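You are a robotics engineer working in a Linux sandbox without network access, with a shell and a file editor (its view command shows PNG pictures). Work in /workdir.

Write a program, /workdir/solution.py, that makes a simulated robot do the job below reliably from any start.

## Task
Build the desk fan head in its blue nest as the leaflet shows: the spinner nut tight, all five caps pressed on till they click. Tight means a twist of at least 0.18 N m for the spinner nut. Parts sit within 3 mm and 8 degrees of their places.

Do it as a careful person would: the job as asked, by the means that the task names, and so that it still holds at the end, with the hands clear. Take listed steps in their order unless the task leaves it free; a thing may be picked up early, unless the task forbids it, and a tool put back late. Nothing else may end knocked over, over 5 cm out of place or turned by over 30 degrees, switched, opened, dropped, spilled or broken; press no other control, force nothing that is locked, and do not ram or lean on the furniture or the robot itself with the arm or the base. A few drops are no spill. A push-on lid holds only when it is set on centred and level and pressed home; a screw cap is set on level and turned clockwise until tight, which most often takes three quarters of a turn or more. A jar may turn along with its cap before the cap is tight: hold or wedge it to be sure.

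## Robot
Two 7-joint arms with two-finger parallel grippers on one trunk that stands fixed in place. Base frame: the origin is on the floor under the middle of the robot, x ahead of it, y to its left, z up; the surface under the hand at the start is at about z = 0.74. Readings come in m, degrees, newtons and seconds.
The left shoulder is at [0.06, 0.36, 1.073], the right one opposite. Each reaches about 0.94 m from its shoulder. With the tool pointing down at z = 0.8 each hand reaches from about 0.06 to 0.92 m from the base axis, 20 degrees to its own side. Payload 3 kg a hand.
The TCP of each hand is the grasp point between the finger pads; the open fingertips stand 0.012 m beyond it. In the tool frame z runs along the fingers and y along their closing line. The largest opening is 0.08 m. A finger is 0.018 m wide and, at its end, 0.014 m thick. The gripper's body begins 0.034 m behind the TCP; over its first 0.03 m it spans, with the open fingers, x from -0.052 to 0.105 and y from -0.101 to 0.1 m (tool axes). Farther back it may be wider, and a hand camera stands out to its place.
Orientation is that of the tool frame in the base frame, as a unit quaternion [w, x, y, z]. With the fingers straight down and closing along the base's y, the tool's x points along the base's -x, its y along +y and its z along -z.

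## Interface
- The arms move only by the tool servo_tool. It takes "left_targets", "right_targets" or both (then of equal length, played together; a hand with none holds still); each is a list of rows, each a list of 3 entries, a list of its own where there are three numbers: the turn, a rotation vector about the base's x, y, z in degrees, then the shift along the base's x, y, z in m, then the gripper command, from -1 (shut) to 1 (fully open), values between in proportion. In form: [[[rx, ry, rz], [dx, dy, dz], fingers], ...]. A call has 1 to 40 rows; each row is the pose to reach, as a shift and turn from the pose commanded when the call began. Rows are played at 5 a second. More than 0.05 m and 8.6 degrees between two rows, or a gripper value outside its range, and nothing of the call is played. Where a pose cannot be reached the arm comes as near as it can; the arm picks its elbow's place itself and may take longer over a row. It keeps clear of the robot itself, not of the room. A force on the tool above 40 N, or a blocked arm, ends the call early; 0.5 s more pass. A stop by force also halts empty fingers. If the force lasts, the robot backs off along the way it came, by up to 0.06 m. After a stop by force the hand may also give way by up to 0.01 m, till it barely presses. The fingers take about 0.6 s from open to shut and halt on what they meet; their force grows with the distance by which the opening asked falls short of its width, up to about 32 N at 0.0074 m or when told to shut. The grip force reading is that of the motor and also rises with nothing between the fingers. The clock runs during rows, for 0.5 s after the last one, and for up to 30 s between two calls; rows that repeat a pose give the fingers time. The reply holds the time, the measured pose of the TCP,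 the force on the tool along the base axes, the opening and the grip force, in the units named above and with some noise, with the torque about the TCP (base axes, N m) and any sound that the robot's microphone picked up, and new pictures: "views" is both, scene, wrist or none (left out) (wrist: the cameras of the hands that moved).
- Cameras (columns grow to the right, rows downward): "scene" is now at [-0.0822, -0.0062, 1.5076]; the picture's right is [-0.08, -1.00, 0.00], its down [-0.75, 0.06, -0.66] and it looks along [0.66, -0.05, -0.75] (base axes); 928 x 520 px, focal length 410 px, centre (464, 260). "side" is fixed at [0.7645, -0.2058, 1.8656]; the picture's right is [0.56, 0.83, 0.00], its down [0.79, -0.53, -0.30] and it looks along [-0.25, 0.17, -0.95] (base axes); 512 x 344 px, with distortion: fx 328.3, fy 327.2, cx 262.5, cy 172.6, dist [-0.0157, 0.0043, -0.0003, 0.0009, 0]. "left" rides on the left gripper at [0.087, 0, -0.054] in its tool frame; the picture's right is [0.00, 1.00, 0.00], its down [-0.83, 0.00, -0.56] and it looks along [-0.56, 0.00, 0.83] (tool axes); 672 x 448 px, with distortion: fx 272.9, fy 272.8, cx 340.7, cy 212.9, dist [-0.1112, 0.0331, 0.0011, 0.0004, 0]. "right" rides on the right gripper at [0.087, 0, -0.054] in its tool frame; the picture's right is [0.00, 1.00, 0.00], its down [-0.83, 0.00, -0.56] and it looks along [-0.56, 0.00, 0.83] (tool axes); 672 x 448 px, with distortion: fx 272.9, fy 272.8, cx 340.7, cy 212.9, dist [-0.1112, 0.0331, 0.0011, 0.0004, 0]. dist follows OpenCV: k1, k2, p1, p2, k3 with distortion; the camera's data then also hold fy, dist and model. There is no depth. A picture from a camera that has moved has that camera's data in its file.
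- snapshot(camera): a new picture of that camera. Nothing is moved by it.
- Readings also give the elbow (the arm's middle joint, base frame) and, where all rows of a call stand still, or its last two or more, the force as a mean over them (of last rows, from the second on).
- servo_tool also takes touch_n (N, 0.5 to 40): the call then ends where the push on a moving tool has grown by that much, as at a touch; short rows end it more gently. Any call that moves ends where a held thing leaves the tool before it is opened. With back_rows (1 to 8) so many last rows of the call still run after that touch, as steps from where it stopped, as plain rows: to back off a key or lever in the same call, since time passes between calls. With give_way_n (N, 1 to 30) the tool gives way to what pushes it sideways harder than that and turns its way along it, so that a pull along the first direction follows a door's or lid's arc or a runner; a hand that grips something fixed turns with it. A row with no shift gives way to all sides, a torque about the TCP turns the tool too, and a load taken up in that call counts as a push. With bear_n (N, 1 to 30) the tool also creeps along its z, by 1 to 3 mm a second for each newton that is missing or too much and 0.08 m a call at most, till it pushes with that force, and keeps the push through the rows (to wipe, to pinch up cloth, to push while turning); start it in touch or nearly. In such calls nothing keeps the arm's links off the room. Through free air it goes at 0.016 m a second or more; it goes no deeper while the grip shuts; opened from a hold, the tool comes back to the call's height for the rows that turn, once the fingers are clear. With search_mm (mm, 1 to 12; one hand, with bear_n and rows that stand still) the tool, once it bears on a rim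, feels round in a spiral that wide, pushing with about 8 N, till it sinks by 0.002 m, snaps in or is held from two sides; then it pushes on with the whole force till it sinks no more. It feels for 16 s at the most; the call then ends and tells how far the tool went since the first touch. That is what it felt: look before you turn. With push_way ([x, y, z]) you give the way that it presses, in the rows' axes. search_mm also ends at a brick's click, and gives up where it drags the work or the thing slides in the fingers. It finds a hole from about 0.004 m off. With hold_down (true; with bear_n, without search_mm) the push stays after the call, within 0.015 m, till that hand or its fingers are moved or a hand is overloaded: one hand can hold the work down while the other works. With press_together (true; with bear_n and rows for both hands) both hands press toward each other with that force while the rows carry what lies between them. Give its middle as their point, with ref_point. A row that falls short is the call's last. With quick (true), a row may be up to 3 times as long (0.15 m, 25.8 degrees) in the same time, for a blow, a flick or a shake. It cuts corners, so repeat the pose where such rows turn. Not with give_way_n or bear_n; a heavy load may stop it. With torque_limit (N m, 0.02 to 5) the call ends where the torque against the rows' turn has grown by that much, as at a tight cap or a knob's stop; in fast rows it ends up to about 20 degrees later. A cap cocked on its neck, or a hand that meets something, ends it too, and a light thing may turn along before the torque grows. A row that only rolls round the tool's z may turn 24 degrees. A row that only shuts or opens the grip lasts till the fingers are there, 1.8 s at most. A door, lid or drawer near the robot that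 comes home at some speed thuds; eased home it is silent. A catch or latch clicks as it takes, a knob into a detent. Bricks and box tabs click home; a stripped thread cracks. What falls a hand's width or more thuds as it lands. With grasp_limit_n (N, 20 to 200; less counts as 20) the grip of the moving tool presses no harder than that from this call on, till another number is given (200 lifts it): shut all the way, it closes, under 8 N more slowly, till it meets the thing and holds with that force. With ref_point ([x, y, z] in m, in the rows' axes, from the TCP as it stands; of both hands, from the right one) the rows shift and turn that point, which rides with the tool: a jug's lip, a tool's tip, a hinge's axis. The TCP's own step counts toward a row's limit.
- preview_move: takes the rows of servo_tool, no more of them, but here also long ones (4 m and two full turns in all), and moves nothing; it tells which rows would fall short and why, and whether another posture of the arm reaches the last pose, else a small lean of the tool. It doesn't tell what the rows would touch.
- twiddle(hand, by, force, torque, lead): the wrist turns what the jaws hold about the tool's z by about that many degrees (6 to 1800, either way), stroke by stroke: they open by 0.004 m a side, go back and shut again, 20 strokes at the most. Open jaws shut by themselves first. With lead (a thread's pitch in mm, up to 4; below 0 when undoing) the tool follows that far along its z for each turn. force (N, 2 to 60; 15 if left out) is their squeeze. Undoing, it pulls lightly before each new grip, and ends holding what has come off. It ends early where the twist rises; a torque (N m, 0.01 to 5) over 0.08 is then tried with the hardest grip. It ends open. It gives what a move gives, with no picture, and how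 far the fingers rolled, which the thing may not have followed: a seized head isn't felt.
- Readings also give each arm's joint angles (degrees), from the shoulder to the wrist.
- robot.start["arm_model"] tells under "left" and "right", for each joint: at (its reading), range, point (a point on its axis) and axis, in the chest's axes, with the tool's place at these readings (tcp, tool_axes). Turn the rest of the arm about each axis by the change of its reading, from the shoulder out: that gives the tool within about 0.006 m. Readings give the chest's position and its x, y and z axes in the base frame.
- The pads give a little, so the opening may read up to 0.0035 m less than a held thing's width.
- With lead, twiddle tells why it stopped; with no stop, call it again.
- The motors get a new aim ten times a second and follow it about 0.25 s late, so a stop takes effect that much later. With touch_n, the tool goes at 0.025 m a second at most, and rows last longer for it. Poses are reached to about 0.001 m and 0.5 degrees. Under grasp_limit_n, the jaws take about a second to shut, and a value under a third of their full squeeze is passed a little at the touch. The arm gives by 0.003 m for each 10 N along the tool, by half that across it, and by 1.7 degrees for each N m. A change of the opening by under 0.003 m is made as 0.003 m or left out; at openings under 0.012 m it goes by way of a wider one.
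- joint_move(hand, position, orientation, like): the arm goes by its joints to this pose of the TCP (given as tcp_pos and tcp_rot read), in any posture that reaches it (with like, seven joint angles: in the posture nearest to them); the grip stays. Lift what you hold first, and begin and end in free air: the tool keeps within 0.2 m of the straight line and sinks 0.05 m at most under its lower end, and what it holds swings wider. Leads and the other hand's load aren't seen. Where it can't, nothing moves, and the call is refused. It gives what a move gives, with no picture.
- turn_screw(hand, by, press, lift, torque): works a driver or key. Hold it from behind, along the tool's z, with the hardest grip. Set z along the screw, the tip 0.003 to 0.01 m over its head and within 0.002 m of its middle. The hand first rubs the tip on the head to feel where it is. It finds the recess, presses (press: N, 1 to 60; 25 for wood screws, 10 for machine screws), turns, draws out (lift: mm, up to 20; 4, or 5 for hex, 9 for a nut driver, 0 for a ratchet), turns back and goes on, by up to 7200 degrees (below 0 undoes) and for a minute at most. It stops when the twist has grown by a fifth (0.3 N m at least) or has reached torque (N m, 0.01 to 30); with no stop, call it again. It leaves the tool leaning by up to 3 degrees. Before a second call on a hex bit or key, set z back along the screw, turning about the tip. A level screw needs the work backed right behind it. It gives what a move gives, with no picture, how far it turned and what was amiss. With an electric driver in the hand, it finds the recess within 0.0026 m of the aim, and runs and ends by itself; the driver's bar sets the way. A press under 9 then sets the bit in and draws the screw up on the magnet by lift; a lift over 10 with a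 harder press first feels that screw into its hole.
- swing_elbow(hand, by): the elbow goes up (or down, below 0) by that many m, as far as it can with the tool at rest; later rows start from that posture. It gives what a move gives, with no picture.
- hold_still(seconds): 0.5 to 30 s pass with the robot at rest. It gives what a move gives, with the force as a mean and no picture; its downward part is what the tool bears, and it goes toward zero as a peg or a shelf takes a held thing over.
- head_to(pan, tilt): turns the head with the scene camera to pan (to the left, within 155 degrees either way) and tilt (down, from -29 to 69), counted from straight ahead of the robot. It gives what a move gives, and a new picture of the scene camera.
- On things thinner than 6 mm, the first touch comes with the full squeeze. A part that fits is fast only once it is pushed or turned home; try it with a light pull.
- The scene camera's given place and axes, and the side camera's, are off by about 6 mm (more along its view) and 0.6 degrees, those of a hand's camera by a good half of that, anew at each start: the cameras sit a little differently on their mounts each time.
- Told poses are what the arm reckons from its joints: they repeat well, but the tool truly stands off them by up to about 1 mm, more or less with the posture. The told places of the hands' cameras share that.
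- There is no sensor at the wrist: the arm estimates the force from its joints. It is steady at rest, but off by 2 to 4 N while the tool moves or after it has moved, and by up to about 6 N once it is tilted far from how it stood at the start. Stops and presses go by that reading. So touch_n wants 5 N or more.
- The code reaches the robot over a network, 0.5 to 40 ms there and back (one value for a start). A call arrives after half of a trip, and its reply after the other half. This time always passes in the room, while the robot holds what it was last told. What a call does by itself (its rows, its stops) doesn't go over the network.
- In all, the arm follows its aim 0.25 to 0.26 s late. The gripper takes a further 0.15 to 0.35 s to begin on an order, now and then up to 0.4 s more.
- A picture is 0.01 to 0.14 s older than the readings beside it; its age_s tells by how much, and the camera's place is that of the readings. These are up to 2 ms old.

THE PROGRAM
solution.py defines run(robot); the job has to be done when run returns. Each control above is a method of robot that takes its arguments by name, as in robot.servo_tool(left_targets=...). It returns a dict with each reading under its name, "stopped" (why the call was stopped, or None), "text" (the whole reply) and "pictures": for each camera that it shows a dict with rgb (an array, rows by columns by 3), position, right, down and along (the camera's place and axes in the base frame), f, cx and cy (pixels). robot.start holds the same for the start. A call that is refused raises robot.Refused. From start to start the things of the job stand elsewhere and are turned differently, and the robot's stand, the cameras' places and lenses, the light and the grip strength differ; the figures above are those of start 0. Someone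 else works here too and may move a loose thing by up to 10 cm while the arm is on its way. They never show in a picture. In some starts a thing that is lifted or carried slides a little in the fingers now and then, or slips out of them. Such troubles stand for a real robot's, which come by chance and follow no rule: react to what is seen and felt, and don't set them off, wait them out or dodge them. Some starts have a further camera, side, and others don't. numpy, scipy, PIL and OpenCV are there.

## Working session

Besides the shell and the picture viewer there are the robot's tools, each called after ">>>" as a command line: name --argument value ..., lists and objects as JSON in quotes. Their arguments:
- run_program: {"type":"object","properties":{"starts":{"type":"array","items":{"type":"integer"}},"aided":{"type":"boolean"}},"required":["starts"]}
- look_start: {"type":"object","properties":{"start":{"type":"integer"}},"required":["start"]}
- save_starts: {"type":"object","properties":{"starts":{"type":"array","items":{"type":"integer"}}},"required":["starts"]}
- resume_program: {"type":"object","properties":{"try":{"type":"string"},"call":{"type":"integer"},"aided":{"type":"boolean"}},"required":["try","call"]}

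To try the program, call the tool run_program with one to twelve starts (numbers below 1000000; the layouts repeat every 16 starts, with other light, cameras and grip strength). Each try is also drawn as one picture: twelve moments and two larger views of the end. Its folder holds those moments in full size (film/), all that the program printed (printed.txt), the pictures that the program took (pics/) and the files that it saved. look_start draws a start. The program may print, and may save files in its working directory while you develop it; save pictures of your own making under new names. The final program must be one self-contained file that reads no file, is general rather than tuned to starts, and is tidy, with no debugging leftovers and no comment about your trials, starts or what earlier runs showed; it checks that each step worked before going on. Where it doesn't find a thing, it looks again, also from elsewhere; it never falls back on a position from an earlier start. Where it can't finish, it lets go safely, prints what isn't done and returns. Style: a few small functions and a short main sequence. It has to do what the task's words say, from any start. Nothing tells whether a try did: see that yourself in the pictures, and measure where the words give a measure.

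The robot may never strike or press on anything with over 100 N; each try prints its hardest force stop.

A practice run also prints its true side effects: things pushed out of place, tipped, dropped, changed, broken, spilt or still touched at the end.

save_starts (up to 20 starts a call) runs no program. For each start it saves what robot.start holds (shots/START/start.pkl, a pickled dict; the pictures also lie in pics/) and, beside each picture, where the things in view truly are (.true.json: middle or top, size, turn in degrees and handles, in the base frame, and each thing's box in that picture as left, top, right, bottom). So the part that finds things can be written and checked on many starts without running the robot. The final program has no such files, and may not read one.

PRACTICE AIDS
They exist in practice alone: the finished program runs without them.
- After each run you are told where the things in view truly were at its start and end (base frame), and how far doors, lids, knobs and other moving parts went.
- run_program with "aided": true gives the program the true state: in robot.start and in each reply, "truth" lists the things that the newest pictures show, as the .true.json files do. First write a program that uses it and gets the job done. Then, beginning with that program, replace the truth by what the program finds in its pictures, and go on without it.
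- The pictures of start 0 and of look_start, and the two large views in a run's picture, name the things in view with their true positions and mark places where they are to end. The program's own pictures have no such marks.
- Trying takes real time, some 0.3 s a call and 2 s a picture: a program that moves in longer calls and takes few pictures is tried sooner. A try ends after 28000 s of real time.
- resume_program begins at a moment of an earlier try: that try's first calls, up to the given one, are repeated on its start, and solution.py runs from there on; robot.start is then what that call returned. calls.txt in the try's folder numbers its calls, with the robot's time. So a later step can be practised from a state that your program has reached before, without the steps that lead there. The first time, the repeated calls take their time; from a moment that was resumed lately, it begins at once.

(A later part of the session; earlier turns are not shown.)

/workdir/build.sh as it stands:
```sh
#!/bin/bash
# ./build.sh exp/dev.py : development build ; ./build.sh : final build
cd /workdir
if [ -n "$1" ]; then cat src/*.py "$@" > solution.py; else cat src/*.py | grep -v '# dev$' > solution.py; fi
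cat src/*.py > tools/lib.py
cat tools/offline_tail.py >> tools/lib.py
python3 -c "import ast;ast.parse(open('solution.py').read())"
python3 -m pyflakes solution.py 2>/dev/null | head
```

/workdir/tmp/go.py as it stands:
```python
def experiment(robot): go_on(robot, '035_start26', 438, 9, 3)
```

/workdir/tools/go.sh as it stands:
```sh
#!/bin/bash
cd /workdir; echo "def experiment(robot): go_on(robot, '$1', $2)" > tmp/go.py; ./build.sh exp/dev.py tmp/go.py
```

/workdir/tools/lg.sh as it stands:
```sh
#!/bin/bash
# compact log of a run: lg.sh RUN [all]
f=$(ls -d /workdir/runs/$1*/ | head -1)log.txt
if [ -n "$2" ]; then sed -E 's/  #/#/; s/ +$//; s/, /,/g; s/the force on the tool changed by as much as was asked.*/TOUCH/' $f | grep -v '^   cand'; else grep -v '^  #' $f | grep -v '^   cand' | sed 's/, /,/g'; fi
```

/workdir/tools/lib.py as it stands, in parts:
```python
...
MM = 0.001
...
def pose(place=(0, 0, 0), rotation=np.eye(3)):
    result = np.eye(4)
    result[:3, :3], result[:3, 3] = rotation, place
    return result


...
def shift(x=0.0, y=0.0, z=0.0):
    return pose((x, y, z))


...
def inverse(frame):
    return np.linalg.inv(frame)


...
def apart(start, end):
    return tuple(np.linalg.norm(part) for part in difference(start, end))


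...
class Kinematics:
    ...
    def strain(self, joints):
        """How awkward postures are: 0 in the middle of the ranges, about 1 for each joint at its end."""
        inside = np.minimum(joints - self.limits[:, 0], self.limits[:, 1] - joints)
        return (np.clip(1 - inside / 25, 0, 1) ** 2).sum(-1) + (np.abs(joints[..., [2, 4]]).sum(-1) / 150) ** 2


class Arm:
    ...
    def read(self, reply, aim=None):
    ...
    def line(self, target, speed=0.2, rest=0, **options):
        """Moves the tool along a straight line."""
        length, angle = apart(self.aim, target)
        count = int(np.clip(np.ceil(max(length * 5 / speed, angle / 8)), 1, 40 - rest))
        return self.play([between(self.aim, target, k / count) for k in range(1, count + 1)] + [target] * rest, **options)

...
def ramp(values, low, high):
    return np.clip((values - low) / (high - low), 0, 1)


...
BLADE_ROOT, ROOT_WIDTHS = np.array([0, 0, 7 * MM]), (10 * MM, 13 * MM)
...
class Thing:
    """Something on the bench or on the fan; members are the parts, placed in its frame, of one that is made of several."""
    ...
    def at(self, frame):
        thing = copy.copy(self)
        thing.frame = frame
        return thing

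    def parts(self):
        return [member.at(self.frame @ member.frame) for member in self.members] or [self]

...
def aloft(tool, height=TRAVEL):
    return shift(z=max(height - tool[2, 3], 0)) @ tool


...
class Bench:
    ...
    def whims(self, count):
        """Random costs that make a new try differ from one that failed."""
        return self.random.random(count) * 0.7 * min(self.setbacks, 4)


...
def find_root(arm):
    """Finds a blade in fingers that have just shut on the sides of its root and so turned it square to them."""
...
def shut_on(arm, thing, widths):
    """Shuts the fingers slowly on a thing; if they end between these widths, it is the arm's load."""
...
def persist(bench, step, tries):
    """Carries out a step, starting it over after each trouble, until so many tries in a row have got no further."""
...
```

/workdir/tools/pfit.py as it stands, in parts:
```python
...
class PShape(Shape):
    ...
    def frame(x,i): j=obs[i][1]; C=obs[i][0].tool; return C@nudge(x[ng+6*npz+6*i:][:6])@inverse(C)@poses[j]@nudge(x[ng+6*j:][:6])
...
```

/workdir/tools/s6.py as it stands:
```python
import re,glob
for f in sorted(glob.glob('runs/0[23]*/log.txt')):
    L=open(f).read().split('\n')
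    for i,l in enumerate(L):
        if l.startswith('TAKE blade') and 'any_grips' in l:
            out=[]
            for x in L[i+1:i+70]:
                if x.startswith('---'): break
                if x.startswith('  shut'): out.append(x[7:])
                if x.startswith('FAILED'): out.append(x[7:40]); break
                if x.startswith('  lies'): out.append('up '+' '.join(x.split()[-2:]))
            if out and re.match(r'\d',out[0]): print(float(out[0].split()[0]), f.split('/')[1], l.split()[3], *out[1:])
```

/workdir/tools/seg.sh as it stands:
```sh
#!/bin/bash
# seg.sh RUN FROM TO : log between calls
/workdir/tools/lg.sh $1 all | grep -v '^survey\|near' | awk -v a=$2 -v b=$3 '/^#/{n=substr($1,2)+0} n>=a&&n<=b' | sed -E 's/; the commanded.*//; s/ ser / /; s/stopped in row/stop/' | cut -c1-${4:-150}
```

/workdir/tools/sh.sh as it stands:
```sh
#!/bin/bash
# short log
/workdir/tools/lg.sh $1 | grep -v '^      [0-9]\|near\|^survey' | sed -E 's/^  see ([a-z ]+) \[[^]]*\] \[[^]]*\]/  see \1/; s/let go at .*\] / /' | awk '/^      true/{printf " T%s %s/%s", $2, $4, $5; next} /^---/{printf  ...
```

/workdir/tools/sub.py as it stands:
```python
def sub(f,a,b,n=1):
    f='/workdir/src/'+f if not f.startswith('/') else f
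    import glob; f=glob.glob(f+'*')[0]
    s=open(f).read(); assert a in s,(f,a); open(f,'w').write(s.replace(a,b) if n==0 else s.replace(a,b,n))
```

```bash
cd /workdir; tools/sh.sh 043 | cut -c1-200 | tail -n +91; python3 tools/s6.py 035 | tail -40
```

```text
#663 |TAKE blade left 0.8 <lambda> rack lean 0.0
 see blade 0.78 0.7 3 [665.0,451.2,749.6] [-128.7,17.2,-43.9] T[-1.2,-0.3,-0.5] 47/46 | shut 12.0 [10.0,13.0]
 load blade [1.6,-0.2,3.1] [-7.4,-7.1,44.8] 0.55 w 12.0 tcp [4.3,0.0,3.5] [-179.7,7.0,-179.5] T[-1.6,0.5,0.8] 7/7 | shut 11.7 [10.0,13.0]
 load blade [-0.4,0.4,-0.7] [-0.8,-2.8,0.6] 0.74 w 11.7 tcp [6.0,0.2,14.0] [-178.8,4.2,-178.9] T[-0.5,-0.7,0.5] 5/5
 load blade [0.1,0.0,0.1] [-0.4,0.7,0.2] 0.7 w 11.7 tcp [5.6,0.3,13.9] [-178.4,4.9,-178.7] T[-1.2,-0.1,0.9] 5/5
 load blade [-0.1,-0.0,-0.1] [0.3,-0.2,-0.2] 0.75 w 11.7 tcp [5.8,0.2,14.0] [-178.7,4.8,-178.9] T[-0.2,0.4,0.3] 0/0
 base rack [0.6,-0.0,0.8] [0.1,-0.0,0.0] 0.63 3 0.0 | sink -1.4 [-0.2,-0.1]
 seated blade [0.7,-0.1,0.2] [-0.3,1.6,-0.3] 0.74 T[-2.1,0.6,0.9] 2/2
#706 |TAKE blade right 2.2 root hub lean -1.6
 see blade 0.86 0.87 3 [497.6,64.5,762.0] [-0.1,2.1,-0.4] T[-1.0,0.5,0.2] 2/2 | shut 11.4 [9.2,13.7]
 load blade [-2.9,0.4,-4.8] [0.4,22.7,0.4] 0.42 w 11.1 tcp [2.2,-0.3,24.9] [179.8,23.0,-179.9] T[-1.2,-0.0,-4.9] 36/25
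FAILED the blade cannot be set in as it is held |PUT lean 0.0 | short 1.6 T[-0.7,-0.1,0.2] 47/47
 lies [695.8,-533.5,749.5] [-106.8,17.2,-44.6] 0.87 1.0
#766 |TAKE blade right 1.0 <lambda> rack lean 0.0
 see blade 0.78 0.7 3 [695.8,-533.6,749.7] [-106.4,17.4,-44.2] T[-0.8,-0.2,-0.1] 47/47 | shut 15.6 [10.0,13.0]
FAILED the fingers did not get hold of the blade
cpu 141 calls 786 t 2159
11.2 031_start18 1.7 the right arm refused a move: it 
61.1 031_start20 1.5 up 0.98 1.0
16.6 031_start20 0.3 up 0.48 1.0
61.3 031_start20 1.5 up 0.88 1.0
57.5 031_start20 1.7 up 0.98 1.0
60.3 031_start22 1.8 up 0.86 1.0
41.0 031_start22 3.7 up 0.96 1.0
58.5 031_start22 3.4 up 1.0 1.0
59.1 031_start23 1.2 up 0.88 1.0
44.7 031_start23 1.1 up 1.0 1.0
11.1 031_start23 3.8 up 0.43 1.0
11.2 031_start23 1.1 up 0.55 1.0
59.8 031_start23 11.0 the blade has slipped out of the 
25.3 031_start23 0.7 up 0.91 1.0
16.6 031_start24 3.5 up 0.92 1.0
25.1 035_start25 0.5 up 0.93 1.0
59.4 035_start25 3.7 up 0.98 1.0
12.0 035_start26 1.4 up 0.86 1.0
55.5 035_start26 4.1 the blade has slipped out of the 
49.2 035_start26 5.4 the blade has slipped out of the 
55.5 035_start26 5.1 the blade has slipped out of the 
18.6 035_start26 5.0 up 0.98 1.0
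11.9 035_start27 0.6 up 0.86 1.0
24.8 035_start27 2.5 up 0.85 1.0
12.0 035_start29 1.4 up 0.87 1.0
25.1 035_start30 0.4 up 0.85 1.0
44.3 035_start30 2.8 up 0.98 1.0
13.0 035_start31 2.8 up 0.85 1.0
57.6 035_start31 3.6 up 1.0 1.0
57.6 035_start31 4.2 up 0.98 1.0
25.0 035_start36 3.9 up 0.97 1.0
61.5 035_start36 3.8 up 0.88 1.0
57.6 035_start36 3.8 up 0.98 1.0
56.8 035_start36 7.9 up 0.85 1.0
12.1 035_start37 2.0 up 0.87 1.0
12.1 035_start37 0.3 up 0.85 1.0
12.2 035_start44 2.3 up 0.85 1.0
0.0 035_start44 2.6 the fingers did not get hold of t
0.0 035_start44 3.1 the fingers did not get hold of t
14.4 035_start44 3.0 up 0.87 1.0
```

```bash
cd /workdir/tools; python3 - <<'E'
from sub import sub
sub('85','''def find_root(arm):
    """Finds a blade in fingers that have just shut on the sides of its root and so turned it square to them."""
''','''def find_root(arm, shifts=range(-10, 23, 2)):
    """Finds a blade in fingers that have just shut on the sides of its root, and so turned it square to them and shifted it (mm)."""
''')
sub('85','for x in range(-10, 23, 2) for pitch','for x in shifts for pitch')
sub('85','''    shut_on(arm, lying.at(blade), ROOT_WIDTHS)
    find_root(arm)
''','''    shut_on(arm, lying.at(blade), ROOT_WIDTHS)
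    find_root(arm, range(-8, 9, 2))
''')
E
cd ..; for s in 27 30 31; do echo == $s; tools/sh.sh 035_start$s | cut -c1-200 | uniq | tail -22; done
```

```text
== 27
 base guard [-0.5,-0.1,0.2] [-0.0,0.0,0.0] 0.69 3 0.2 | sink -0.9 [-0.0,-0.4]
 seated stud cap [-0.1,-0.7,1.2] [-0.1,-0.1,-0.1] 0.88 T[-1.4,0.7,1.0] 0/0 | click True 134.5
 seated stud cap [-0.7,-0.2,0.5] [-0.1,-0.4,-0.4] 0.9 T[-0.7,0.2,-0.3] 0/1
#854 |TAKE stud cap right 0.3 setting guard lean -0.0
 see stud cap 0.91 0.93 3 [707.4,-190.7,739.9] [-0.0,0.0,0.0] T[0.6,0.7,0.1] 0/0 | shut 13.3 [11.5,16.0]
 load stud cap [0.5,0.0,-0.0] [0.0,-0.3,-0.0] 0.83 w 13.3 tcp [-0.7,-0.0,17.2] [-179.8,-0.3,180.0] T[0.1,-0.5,1.1] 0/0
 load stud cap [0.2,0.1,-0.1] [-0.0,-0.3,0.0] 0.72 w 13.3 tcp [-0.8,-0.1,17.3] [-179.8,-0.6,180.0] T[-0.5,-0.7,0.7] 0/0
 base guard [0.2,0.2,-0.2] [-0.2,0.0,0.0] 0.81 3 0.2 | sink -0.9 [-0.6,-0.2]
 seated stud cap [0.8,0.6,1.3] [0.2,0.1,0.0] 0.9 T[-0.0,-1.1,1.2] 0/0 | click True 132.3
 seated stud cap [0.2,0.8,0.6] [0.1,-0.2,0.2] 0.9 T[0.6,-1.2,-0.2] 0/0
#903 |TAKE stud cap right 0.5 setting guard lean 0.0
 see stud cap 0.89 0.92 3 [494.5,-422.1,739.7] [-0.0,-0.0,0.0] T[0.5,0.1,0.3] 0/0 | shut 12.9 [11.5,16.0]
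 load stud cap [0.6,0.0,-0.0] [-0.0,-0.5,0.0] 0.85 w 12.9 tcp [-0.5,-0.0,16.7] [-180.0,-0.5,-179.9] T[-0.2,-0.4,0.7] 0/0
 load stud cap [0.5,-0.1,-3.1] [0.0,-0.3,-0.1] 0.92 w 12.9 tcp [-0.8,0.1,19.9] [-180.0,-0.8,-180.0] T[-0.1,0.9,0.9] 0/0
 base guard [-1.3,-0.7,0.4] [-0.0,0.0,-0.0] 0.7 3 0.3 | sink -0.9 [0.2,-0.1]
 seated stud cap [0.4,-0.7,0.3] [-0.0,0.0,0.0] 0.87 T[-0.3,1.0,1.7] 0/0 | click True 132.0
 seated stud cap [0.3,-0.9,-0.2] [-0.0,-0.1,0.3] 0.87 T[-0.1,1.2,0.3] 0/0
#950 |TAKE stud cap left 5.2 any None lean 30.0
 see stud cap 0.88 0.94 3 [445.7,-122.1,739.9] [0.0,0.0,-0.0] T[-0.6,0.1,0.1] 0/0 | shut 13.3 [11.5,16.0]
FAILED the stud cap has slipped out of the fingers
FAILED no stud cap can be taken
cpu 283 calls 1591 t 2836
== 30
 seated stud cap [0.2,-1.0,4.4] [0.0,0.2,1.1] 0.46 T[-0.6,-0.4,0.4] 16/1
FAILED the right hand did not get where it was to go
#990 |TAKE stud cap left 1.6 setting guard lean 8.0
 see stud cap 0.85 0.9 3 [711.8,94.7,739.7] [0.0,-0.0,-0.0] T[0.3,1.3,0.3] 0/0 | shut 12.7 [11.5,16.0]
 load stud cap [0.7,-0.2,0.1] [-0.0,-0.7,-0.1] 0.73 w 12.7 tcp [-0.2,0.1,18.7] [179.9,7.0,179.9] T[-1.4,0.4,0.8] 0/1
 load stud cap [-0.3,0.1,-0.1] [0.0,0.3,0.1] 0.53 w 12.7 tcp [-0.0,0.0,18.9] [179.9,7.3,-180.0] T[-1.0,-0.2,1.0] 1/0
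 base guard [-0.4,-1.3,0.2] [-0.1,-0.0,-0.0] 0.64 3 1.4 | sink -0.5 [0.2,-0.4]
 seated stud cap [0.1,-0.4,1.3] [0.1,0.2,1.0] 0.82 T[-1.0,-0.3,1.4] 0/1 | click True 132.7
 seated stud cap [-0.1,-0.4,0.9] [0.0,0.0,1.4] 0.82 T[-0.4,0.5,-0.2] 0/1
#1036 |TAKE stud cap right 2.5 setting guard lean 16.0
 see stud cap 0.9 0.92 3 [729.6,-194.7,739.4] [0.0,-0.0,-0.0] T[0.4,-1.3,0.6] 0/0 | shut 13.0 [11.5,16.0]
 load stud cap [0.7,-0.0,0.1] [0.0,-0.6,-0.0] 0.87 w 13.0 tcp [-0.2,0.0,19.2] [-179.8,15.3,-179.9] T[-0.9,-0.2,0.0] 0/1
 load stud cap [0.4,-0.0,-0.2] [0.0,-0.3,-0.0] 0.71 w 13.0 tcp [-0.5,0.0,19.4] [-179.9,15.0,-180.0] T[-1.1,-0.3,0.3] 1/0
 base guard [-0.5,-0.0,0.2] [0.4,-0.0,0.0] 0.54 3 0.4 | sink 13.2 [0.4,0.6]
 searched 6.4 [2.7,3.7]
 load stud cap [5.6,-0.1,-0.9] [-0.0,-1.5,-0.1] 0.62 w 12.7 tcp [-5.6,0.1,20.5] [-179.8,13.6,179.9] T[-4.6,0.3,2.9] 24/2
 base guard [0.4,0.7,-0.3] [-0.3,0.0,-0.0] 0.58 3 0.3 | sink 7.7 [1.1,0.3]
 searched 0.7 [-1.6,3.4]
 seated stud cap [0.7,0.1,0.8] [0.0,0.8,-0.5] 0.58 T[-1.1,0.4,1.9] 0/1 | click True 132.6
 seated stud cap [0.1,0.2,-0.0] [0.1,0.5,-0.0] 0.57 T[-0.5,0.4,0.7] 0/1
FAILED no stud cap can be taken
cpu 254 calls 1683 t 2950
== 31
 File "solution.py",line 1707,in persist
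 return step(bench)
 File "solution.py",line 1692,in build
 survey(bench)
 ~~~~~~^^^^^^^
 File "solution.py",line 1377,in survey
 views = [view for arm in bench.arms for view in scan(bench,arm)]
 ~~~~^^^^^^^^^^^^
 File "solution.py",line 1366,in scan
 views.append(arm.look())
 ~~~~~~~~^^
 File "solution.py",line 1751,in _look2
 v = _look(self); v.call,v.side,v.arm = _REC[0].n,self.side,self; return v
 File "solution.py",line 216,in look
 picture = self.robot.snapshot(camera=self.side)["pictures"][self.side]
 ~~~~~~~~~~~~~~~~~~~^^^^^^^^^^^^^^^^^^
 File "solution.py",line 1759,in call
 if self.t > 3200: raise RuntimeError('too long')
 ^^^^^^^^^^^^^^^^^^^^^^^^^^^^^^
RuntimeError: too long

cpu 314 calls 1790 t 3202
```

```bash
cd /workdir; tools/seg.sh 035_start27 966 976; tools/seg.sh 035_start30 940 968;  tools/go.sh 035_start27 '972, None, 6'
```

```text
#966 l t1731 p[441.1,-122.2,804.4] F[1.1,0.0,0.6] w24.1
#967 l t1734 p[440.9,-121.8,759.8] F[-2.6,-0.1,2.2] w24.1 {'touch_n': 7}
#968 l t1737 p[440.9,-121.8,759.9] F[-2.6,-0.2,2.1] w13.3 {'grasp_limit_n': 20}
#969 l t1738 p[440.9,-121.8,759.9] F[-2.6,-0.1,2.1] w13.3 {'grasp_limit_n': 200}
  shut 13.3 [11.5,16.0]
#970 l t1739 p[440.6,-121.9,775.1] F[-0.4,0.8,-1.2] w13.3
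#971 l t1740 p[440.5,-122.1,774.6] F[-0.7,0.7,-0.8] w13.3 {'touch_n': 10}
#972 l t1741 p[439.3,-122.3,865.0] F[-1.4,-0.3,0.7] w0.0  stop 4 (left hand): the held thing left the tool
FAILED the stud cap has slipped out of the fingers
#973 l t1742 p[438.8,-121.6,865.0] F[-1.7,-0.9,0.9] w9.9
#974 l t1744 p[439.7,-122.3,879.8] F[-1.3,-1.8,0.8] w9.9
#975 l t1745 p[439.0,-121.6,989.4] F[-1.1,-0.4,0.3] w9.9
#976 joi l t1752 p[544.3,362.7,1020.1] F[-1.0,-0.4,0.7] w9.9
#940 r t1695 p[686.0,130.2,991.0] F[0.6,-1.2,-0.3] w13.3
  load stud cap [1.0,-0.0,0.2] [-0.0,-0.7,-0.0] 0.87 w 13.3 tcp [-0.7,0.0,18.2] [179.8,7.2,-180.0]
      true [-1.5,-0.8,1.3] tilt 0 1
#942 joi r t1697 p[818.0,-133.0,990.3] F[0.0,0.1,0.4] w13.3
#943 r t1698 p[818.0,-132.6,930.5] F[0.4,-1.5,0.3] w13.3
#944 r t1701 p[817.9,-132.4,886.2] F[-0.3,-1.5,1.5] w13.3 {'touch_n': 10}
#945 r t1703 p[832.8,-202.8,896.3] F[-0.9,0.2,-0.2] w13.3
#947 r t1704 p[817.7,-132.3,886.2] F[-0.4,-0.1,-0.4] w13.3
#948 r t1706 p[817.6,-75.9,896.5] F[0.3,-1.1,0.3] w13.3
#950 r t1707 p[817.9,-132.1,886.1] F[0.9,0.8,-1.2] w13.3
  load stud cap [0.2,-0.0,-0.1] [-0.0,-0.1,-0.0] 0.85 w 13.3 tcp [-0.9,0.0,18.3] [179.8,7.1,-180.0]
      true [-1.0,0.2,1.0] tilt 1 0
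  base guard [-0.1,1.8,-0.3] [-0.3,0.0,0.0] 0.66 3 0.2
#952 r t1708 p[818.0,-134.3,886.6] F[0.3,0.6,-0.8] w13.3
#953 r t1710 p[818.3,-134.4,872.2] F[0.7,-2.0,0.9] w13.3 {'touch_n': 6} stop 10 (right hand): TOUCH
#954 r t1712 p[818.1,-134.4,871.6] F[-0.2,-1.3,1.0] w13.0 {'touch_n': 6} stop 5 (right hand): TOUCH
  sink 4.1 [0.4,0.1]
#955 r t1730 p[820.5,-137.2,861.1] F[2.8,5.2,6.4] w12.7 {'bear_n': 8,'search_mm': 3.5,'push_way': [0,0,-1]} the right tool went since the first touch:
#956 r t1731 p[819.7,-137.6,862.2] F[2.6,5.1,1.0] w12.7 {'touch_n': 6}
  searched -5.3 [2.0,-3.1]
#957 r t1733 p[819.7,-137.4,862.3] F[-0.1,0.3,0.1] w18.6
#958 r t1734 p[819.6,-140.5,873.4] F[-0.2,0.7,-1.3] w18.6
#959 r t1736 p[819.9,-140.7,902.8] F[0.4,0.1,0.0] w18.6
  seated stud cap [0.2,-1.0,4.4] [0.0,0.2,1.1] 0.46
      true [-0.6,-0.4,0.4] tilt 16 1
#961 r t1737 p[833.5,-211.3,912.9] F[-0.4,-0.8,-0.2] w18.6
#963 r t1739 p[819.3,-140.5,902.9] F[1.1,-2.0,-0.3] w18.6
#964 r t1740 p[818.7,-83.9,912.6] F[0.2,-0.6,-0.5] w18.6
#966 r t1742 p[819.1,-140.2,902.9] F[1.5,-1.0,-0.5] w18.6
FAILED the right hand did not get where it was to go
#967 r t1742 p[819.5,-140.1,917.9] F[0.7,0.5,-1.4] w18.6
#968 r t1744 p[819.1,-140.1,984.9] F[1.1,-0.5,1.0] w18.6
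```

```bash
cd /workdir; grep -h '#955 \|#953 ' runs/035_start30/log.txt
```

```text
  #953 ser r t1710 p[818.3, -134.4, 872.2] F[0.7, -2.0, 0.9] w13.3 {'touch_n': 6} stopped in row 10 (right hand): the force on the tool changed by as much as was asked; the commanded pose now lies on the row's line, as far along as the tool got
  #955 ser r t1730 p[820.5, -137.2, 861.1] F[2.8, 5.2, 6.4] w12.7 {'bear_n': 8, 'search_mm': 3.5, 'push_way': [0, 0, -1]} the right tool went since the first touch: [0.0017, -0.0023, -0.0052]
```

>>> resume_program --try "035_start27" --call 972 --aided true

```text
start 27: the program ran to its end; ended at 2136 s after 218 calls; force stops 0; side effects: none; picture: runs/044_start27/film.png
truly, at the start (base frame, m): spacer ring middle [0.447, -0.516, 0.744], turned -80.0 degrees; impeller hub middle [0.439, -0.321, 0.746], turned 50.0 degrees; fan blade middle [0.421, 0.265, 0.769], turned 0.0 degrees; fan blade middle [0.421, 0.215, 0.769], turned 0.0 degrees; fan blade middle [0.497, 0.239, 0.748], turned -96.0 degrees; fan blade middle [0.399, 0.4, 0.748], turned 76.0 degrees; fan blade middle [0.446, 0.085, 0.756], turned 154.0 degrees; fan blade middle [0.61, 0.316, 0.748], turned 136.0 degrees; clamp disc middle [0.422, -0.591, 0.744], turned -110.0 degrees; rim ring middle [0.639, 0.138, 0.755], turned -85.0 degrees; wire front guard middle [0.652, -0.419, 0.759], turned 114.0 degrees; spinner nut middle [0.444, -0.429, 0.748], turned 123.0 degrees; stud cap middle [0.708, -0.19, 0.747], turned -176.0 degrees; stud cap middle [0.383, -0.077, 0.747], turned -70.0 degrees; stud cap middle [0.495, -0.422, 0.747], turned -38.0 degrees; stud cap middle [0.445, -0.122, 0.747], turned 141.0 degrees
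truly, at the end (base frame, m): spacer ring middle [0.606, 0.225, 0.794], turned -67.0 degrees; impeller hub middle [0.606, 0.225, 0.805], turned -157.0 degrees; fan blade middle [0.641, 0.199, 0.818], turned -36.0 degrees; fan blade middle [0.571, 0.251, 0.818], turned 143.0 degrees; fan blade middle [0.61, 0.268, 0.818], turned 84.0 degrees; fan blade middle [0.645, 0.242, 0.818], turned 24.0 degrees; fan blade middle [0.566, 0.208, 0.818], turned -156.0 degrees; fan blade middle [0.601, 0.182, 0.818], turned -96.0 degrees; clamp disc middle [0.606, 0.225, 0.829], turned 149.0 degrees; rim ring middle [0.605, 0.225, 0.821], turned -91.0 degrees; wire front guard middle [0.606, 0.225, 0.855], turned -91.0 degrees; spinner nut middle [0.606, 0.225, 0.842], turned 28.0 degrees; stud cap middle [0.669, 0.16, 0.847], turned -177.0 degrees; stud cap middle [0.543, 0.29, 0.847], turned -147.0 degrees; stud cap middle [0.671, 0.288, 0.847], turned -66.0 degrees; stud cap middle [0.385, -0.319, 0.747], turned -94.0 degrees
no stud cap can be taken
no stud cap can be taken
the left arm refused a move: it found no way there; nothing moved
the left arm refused a move: it found no way there; nothing moved
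the left arm refused a move: it found no way there; nothing moved
the stud cap has slipped out of the fingers
['back', 'spacer', 'hub', 'blade', 'blade', 'blade', 'blade', 'blade', 'blade', 'disc', 'nut', 'ring', 'guard', 'stud cap', 'stud cap', 'stud cap', 'stud cap', 'centre cap']
```

```bash
cd /workdir; tools/sh.sh 044 | cut -c1-200 | head -90
```

```text
 spot stud cap [480.4,-117.3,747.2] 0.85
 spot stud cap [486.4,-126.3,747.2] 0.35
 spot stud cap [497.8,-152.0,804.5] 0.27
 tracked stud cap [] 0 0
 tracked stud cap [] 0 0
 spot stud cap [481.8,-129.0,747.2] 0.15
 tracked stud cap [478.8,-120.4,751.9] [178.9,32.8,173.1] 0.55 3 T[1.7,0.9,-2.1] 90/147
FAILED no stud cap can be taken
 spot stud cap [480.4,-120.3,747.2] 0.62
 spot stud cap [497.4,-112.2,804.5] 0.25
 spot stud cap [522.0,-181.3,863.3] 0.24
 tracked stud cap [] 0 0
 spot stud cap [481.4,-119.2,747.2] 0.38
 tracked stud cap [488.0,-120.7,745.9] [-64.1,85.6,128.5] 0.49 3 T[-1.5,0.2,1.1] 90/93
 tracked stud cap [] 0 3
FAILED no stud cap can be taken
 spot stud cap [480.4,-120.3,747.2] 0.89
 spot stud cap [497.8,-152.0,804.5] 0.26
 spot stud cap [514.2,-182.2,860.0] 0.25
 tracked stud cap [] 0 0
 spot stud cap [481.8,-129.0,747.2] 0.15
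 tracked stud cap [478.5,-120.5,751.8] [-178.3,32.8,176.8] 0.53 3 T[1.3,1.2,-2.0] 90/147
#118 |TAKE back left 0.0 any None lean 0.0
 see back 0.51 0.55 3 [555.1,-122.1,739.1] [1.0,-0.0,-0.0] | shut 34.7 [33.5,38.0]
 load back [-0.7,-0.5,-0.3] [-0.1,0.5,-0.2] 0.39 w 34.7 tcp [-0.1,0.3,140.5] [30.3,-0.7,179.8] |PUT lean -0.7 | short 0.7
 lies [605.9,223.2,731.1] [-0.7,0.2,0.1] 1.0 1.0
#178 |TAKE stud cap left 0.1 any None lean 0.0
 see stud cap 0.91 0.93 3 [487.7,-120.4,746.4] [38.4,87.7,-130.5] T[-0.8,0.1,0.8] 90/92 | shut 13.3 [5.6,24.0] |PUT lean -48.0
FAILED the left arm refused a move: it found no way there; nothing moved |PUT lean -48.0
FAILED the left arm refused a move: it found no way there; nothing moved |PUT lean -48.0
FAILED the left arm refused a move: it found no way there; nothing moved |PUT lean -48.0
FAILED the stud cap has slipped out of the fingers
cpu 123 calls 218 t 2136
```

```bash
cd /workdir; tools/seg.sh 044 192 220 200
```

```text
#192 l t2100 p[480.1,-120.1,813.6] F[-0.3,-0.2,-0.5] w23.8
#193 l t2102 p[479.9,-119.9,991.0] F[0.2,-0.2,-0.4] w23.8
#194 joi l t2103 p[480.4,-118.9,990.8] F[0.1,0.1,1.7] w23.8
#195 l t2104 p[480.1,-119.0,930.3] F[-0.7,-1.0,2.4] w23.8
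#196 l t2110 p[480.3,-119.3,799.9] F[-0.4,-0.5,3.0] w23.8 {'touch_n': 10}
#197 l t2113 p[480.6,-118.5,755.4] F[-0.8,-0.8,2.1] w23.8 {'touch_n': 7}
#198 l t2116 p[480.5,-118.6,754.6] F[-0.3,-0.3,1.1] w13.3 {'grasp_limit_n': 20}
#199 l t2117 p[480.5,-118.6,754.6] F[-0.3,-0.3,1.1] w13.3 {'grasp_limit_n': 200}
  shut 13.3 [5.6,24.0]
#200 l t2118 p[480.3,-118.6,769.9] F[-0.3,0.2,-1.2] w13.3
#201 l t2120 p[480.4,-118.8,990.3] F[0.4,0.2,0.0] w13.3
PUT stud cap [388.7,-316.6,757.9] [-0.0,-48.0,180.0]
#202 joint_move REFUSED it found no way there; nothing moved
#203 joi l t2123 p[434.2,-218.3,990.0] F[-0.2,1.4,1.2] w13.3
#204 joint_move REFUSED it found no way there; nothing moved
#205 joi l t2124 p[411.7,-267.2,990.3] F[-1.3,0.5,1.6] w13.3
#206 joint_move REFUSED it found no way there; nothing moved
FAILED the left arm refused a move: it found no way there; nothing moved
PUT stud cap [388.7,-316.6,757.9] [-0.0,-48.0,180.0]
#207 joint_move REFUSED it found no way there; nothing moved
#208 joi l t2126 p[399.3,-292.3,990.5] F[0.0,1.4,1.6] w13.3
#209 joint_move REFUSED it found no way there; nothing moved
#210 joi l t2127 p[394.6,-302.4,990.1] F[-2.0,-0.3,0.9] w0.0  heard: thud | stopped (left hand): the held thing left the tool
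#211 joint_move REFUSED it found no way there; nothing moved
FAILED the left arm refused a move: it found no way there; nothing moved
PUT stud cap [388.7,-316.6,757.9] [-0.0,-48.0,180.0]
#212 joint_move REFUSED it found no way there; nothing moved
#213 joi l t2128 p[391.9,-309.7,990.6] F[-2.3,0.6,1.7] w0.0
#214 joint_move REFUSED it found no way there; nothing moved
#215 joint_move REFUSED it found no way there; nothing moved
FAILED the left arm refused a move: it found no way there; nothing moved
PUT stud cap [403.7,-316.6,757.9] [-0.0,-48.0,180.0]
#216 joi l t2130 p[404.1,-316.2,990.5] F[-1.6,0.3,2.0] w0.0
FAILED the stud cap has slipped out of the fingers
#217 l t2131 p[403.8,-316.4,990.3] F[-1.6,0.0,1.8] w9.9
#218 joi l t2136 p[299.8,600.3,1050.6] F[1.1,-0.6,0.8] w9.9
cpu 123 calls 218 t 2136
```

View /workdir/runs/044_start27/film.png

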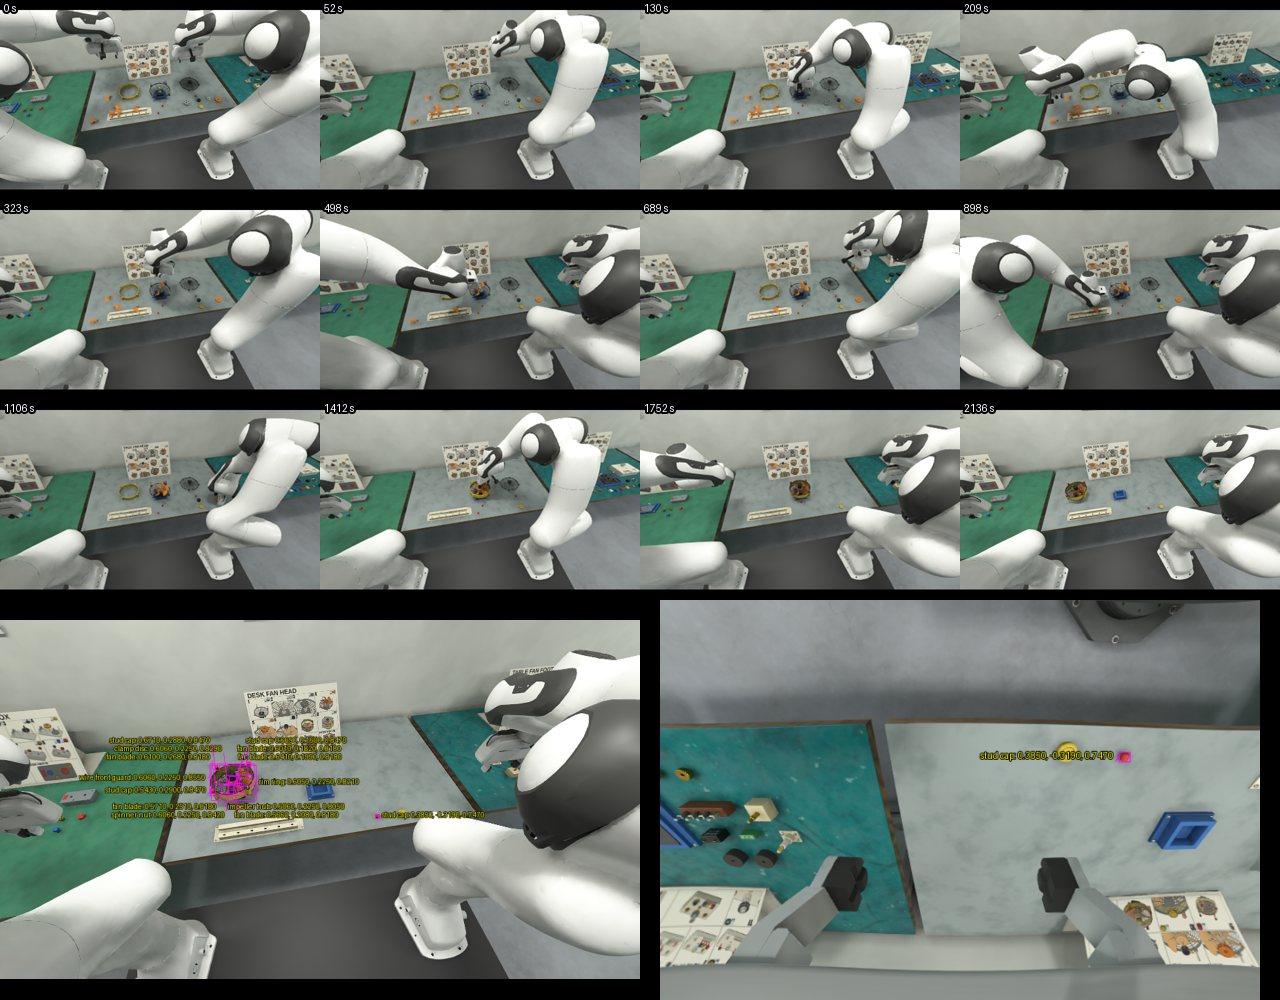

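```bash
cd /workdir/tools; python3 - <<'E'
from sub import sub
sub('20','''        self.robot, self.side, self.fingers, self.load, self.snapped = robot, side, 1.0, None, False
''','''        self.robot, self.side, self.fingers, self.load, self.snapped, self.refused = robot, side, 1.0, None, False, []
''')
sub('20','''            if not splits:
                raise
''','''            if not splits:
                self.refused.append(target)
                raise
''')
sub('20','''    def open(self, width''','''    def refusals(self, target):
        """How often the robot has found no way to about this pose."""
        return sum(np.dot(apart(target, other), (20, 0.04)) < 1 for other in self.refused)

    def open(self, width''')
sub('76','''        costs[some] += arm.chain.strain(joints[some]) + 0.3 * arm.chain.strain(posture)
''','''        costs[some] += arm.chain.strain(joints[some]) + 0.3 * arm.chain.strain(posture) + [5 * arm.refusals(aloft(tool)) for tool in tools[some]]
''')
sub('76','''    costs = (80 * np.maximum(radius + 0.05 - gap, 0) + 4 * ramp(np.linalg.norm(grid - fan, axis=1) - radius, 0.24, 0.1) + bench.whims(len(grid))
             + 30 *''','''    costs = (80 * np.maximum(radius + 0.05 - gap, 0) + 4 * ramp(np.linalg.norm(grid - fan, axis=1) - radius, 0.24, 0.1)
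             + 2 * ramp(grid[:, 0] - bench.area[0][0], 0.14, 0.05) + bench.whims(len(grid))
             + 30 *''')
sub('85','''    arm.line(shift(z=30 * MM) @ arm.aim, 0.08, rest=1)
    return thing
''','''    arm.line(shift(z=30 * MM) @ arm.aim, 0.08, rest=1)
    arm.aim = arm.tool
    return thing
''')
sub('90','persist(bench, build, 10)','persist(bench, build, 14)')
E
cd ..; cat tools/sym.py; cat tools/symall.sh
```

```text
import lib
from map import *
def simulate(s,seed=0):
    b=Bench(FakeRobot(s)); th,b.area=world(s); out=[]; R=np.random.default_rng(seed*100+s)
    b.fixtures=[Thing('nest',th[0].frame.copy())]+[t for t in th if t.kind in('rack','leaflet')]; b.fan=[t for t in th if t.kind=='back']; b.loose=[t for t in th if t not in b.fixtures+b.fan]
    def move(b,way,grips=any_grips,goal=None):
        arm,t,g=way.arm,way.thing,way.grip; tool=way.frame@g.tool
        if seed and R.random()<.1 and t.kind!='back' and t.frame[2,3]<TABLE+.015:
            tree=cKDTree(b.cloud(without=t))
            for k in range(30):
                F=shift(*circle(R.uniform(.05,.1),0,1,phase=R.uniform(0,360))[0])@t.frame; c=Thing(t.kind,F).cloud(); m=c.mean(0)
                if tree.query(c)[0].min()>.008 and (m[:2]>np.array(b.area)[:,0]+.03).all() and (m[:2]<np.array(b.area)[:,1]-.03).all() and cKDTree(b.cloud(without=t)[:,:2]).query(c[:,:2])[0].min()>.002:
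                    t.frame=F; out.append(f'!{t.kind}{mm(m[:2]-th[0].frame[:2,3],0)}'); raise Failed('moved')
        b.loose,b.fan=([o for o in x if o is not t] for x in (b.loose,b.fan))
        txt=f"{t.kind.replace('stud cap','cap').replace('centre cap','ccap')} {arm.side[0]}{way.cost:.1f}"+(f"/{np.degrees(np.arcsin(tool[2,0])):.0f}" if abs(tool[2,0])>.1 else '')
        if goal:
            c,j=rate_seats(arm,goal,[g],b.cloud()); new=Thing(t.kind,goal.base.frame@goal.seats[c[0].argmin()])
            (b.loose if goal.base.kind=='rack' else b.fan).append(new)
            if way.cost>4: out.append(txt)
        else:
            arm.load=Thing(t.kind,inverse(g.tool)); arm.width=g.width; arm.tool=tool
            try: T,j=resting_pose(b,arm)
            except Failed: b.loose.append(t); raise
            finally: load,arm.load=arm.load,None
            F=T@load.frame
            if t.kind=='blade':
                m=carry(F,BLADE_MIDDLE); F=turn('z',heading(F))@LYING; F[:3,3]=np.r_[m[:2]-carry(F,BLADE_MIDDLE)[:2],TABLE+.01]
            b.loose.append(Thing(t.kind,F)); out.append('{'+txt+f"->{((F[:2,3]-b.fixtures[0].frame[:2,3])*1e3).round().astype(int).tolist()}"+'}')
    lib.move=move; lib.survey=lambda b:None; fails=0
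    while fails<3:
        try: build(b); return out+['OK']
        except Failed as e:
            b.setbacks+=1
            if str(e)!='moved': fails+=1; out.append('FAIL '+str(e))
    pickle.dump([[(t.kind,t.frame) for t in x] for x in (b.fixtures,b.fan,b.loose)]+[b.area],open(f'../tmp/fail{s}_{seed}.pkl','wb'))
    return out
if __name__=='__main__':
    seed=int(sys.argv[1])
    for s in map(int,sys.argv[2:]):
        t0=time.time(); print(s,', '.join(simulate(s,seed)).replace('blade','b').replace(', ',','),f'{time.time()-t0:.0f}s',flush=True)
#!/bin/bash
cd /workdir/tools; export OMP_NUM_THREADS=1 OPENBLAS_NUM_THREADS=1
echo "$@" | tr ' ' '\n' | timeout 570 xargs -P2 -n1 python3 sym.py 2>&1 | sort -n
```

```bash
cd /workdir/tools; python3 - <<'E'
s=open('sym.py').read()
s=s.replace("BLADE_MIDDLE","MIDDLES['blade']").replace("new=Thing(t.kind,goal.base.frame@goal.seats[c[0].argmin()])","new=t.at(goal.base.frame@goal.seats[c[0].argmin()])").replace(".append(new)",".extend(new.parts())")
s=s.replace("arm.load=Thing(t.kind,inverse(g.tool))","arm.load=t.at(inverse(g.tool))").replace("b.loose.append(Thing(t.kind,F))","b.loose.append(t.at(F))")
open('sym.py','w').write(s)
E
cd ..; ./build.sh exp/dev.py; cd tools; export OMP_NUM_THREADS=1 OPENBLAS_NUM_THREADS=1; (python3 sym.py 0 0 1 2 3 4 5 6 7 > ../tmp/symA.txt 2>&1 &  python3 sym.py 0 8 9 10 11 12 13 14 15 > ../tmp/symB.txt 2>&1; wait); cat ../tmp/symA.txt ../tmp/symB.txt
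```

```text
0 {b l2.7->[-105,492]},{b l2.7->[-30,342]},OK 50s
1 {back r0.0->[-55,-360]},{cap r2.4/24->[-70,-555]},{b r2.5->[-45,-303]},{b l2.8->[-1,445]},{cap l4.2/-30->[-40,240]},OK 84s
2 {b l0.4->[10,423]},OK 40s
3 {b l1.0->[-1,390]},{b l3.9/-12->[0,390]},OK 48s
4 {b l4.0/-12->[137,440]},{b l3.7->[-19,395]},{b l3.8/-12->[0,445]},OK 94s
5 {back r0.0->[-10,-555]},{b r1.8/24->[-75,-274]},{nut r2.8/24->[-70,-405]},OK 87s
6 {b r4.2/-12->[-52,-358]},{b l4.3/-12->[-97,539]},{b l5.1/-12->[-37,479]},OK 71s
7 {b l2.4->[-25,481]},{b r2.5->[-85,-403]},OK 63s
8 {b r3.3->[-45,-414]},OK 47s
9 {b l0.4->[-35,459]},{b r3.7->[-16,-420]},OK 59s
10 {spacer r4.8/6->[-85,-240]},{b l4.1/-12->[-10,408]},OK 57s
11 {b r0.6/-12->[103,235]},{b l2.1->[7,403]},{cap l5.1/-30->[-35,255]},OK 56s
12 {back r0.0->[-85,-360]},{hub r4.1/30->[-85,-555]},{b l2.5->[-5,364]},{b l2.6->[-1,415]},OK 70s
13 {b l1.8/-24->[-1,385]},OK 37s
14 {b l0.4->[10,378]},{b r1.6/24->[-95,-291]},{b l2.8/-12->[-11,333]},OK 59s
15 {b l2.9->[-12,383]},{b r3.0->[-109,-397]},{b r3.2->[-43,385]},OK 68s
```

```bash
cd /workdir; ./build.sh exp/dev.py; rm -rf tmp/src_045; cp -r src tmp/src_045
```

```text
(no output)
```

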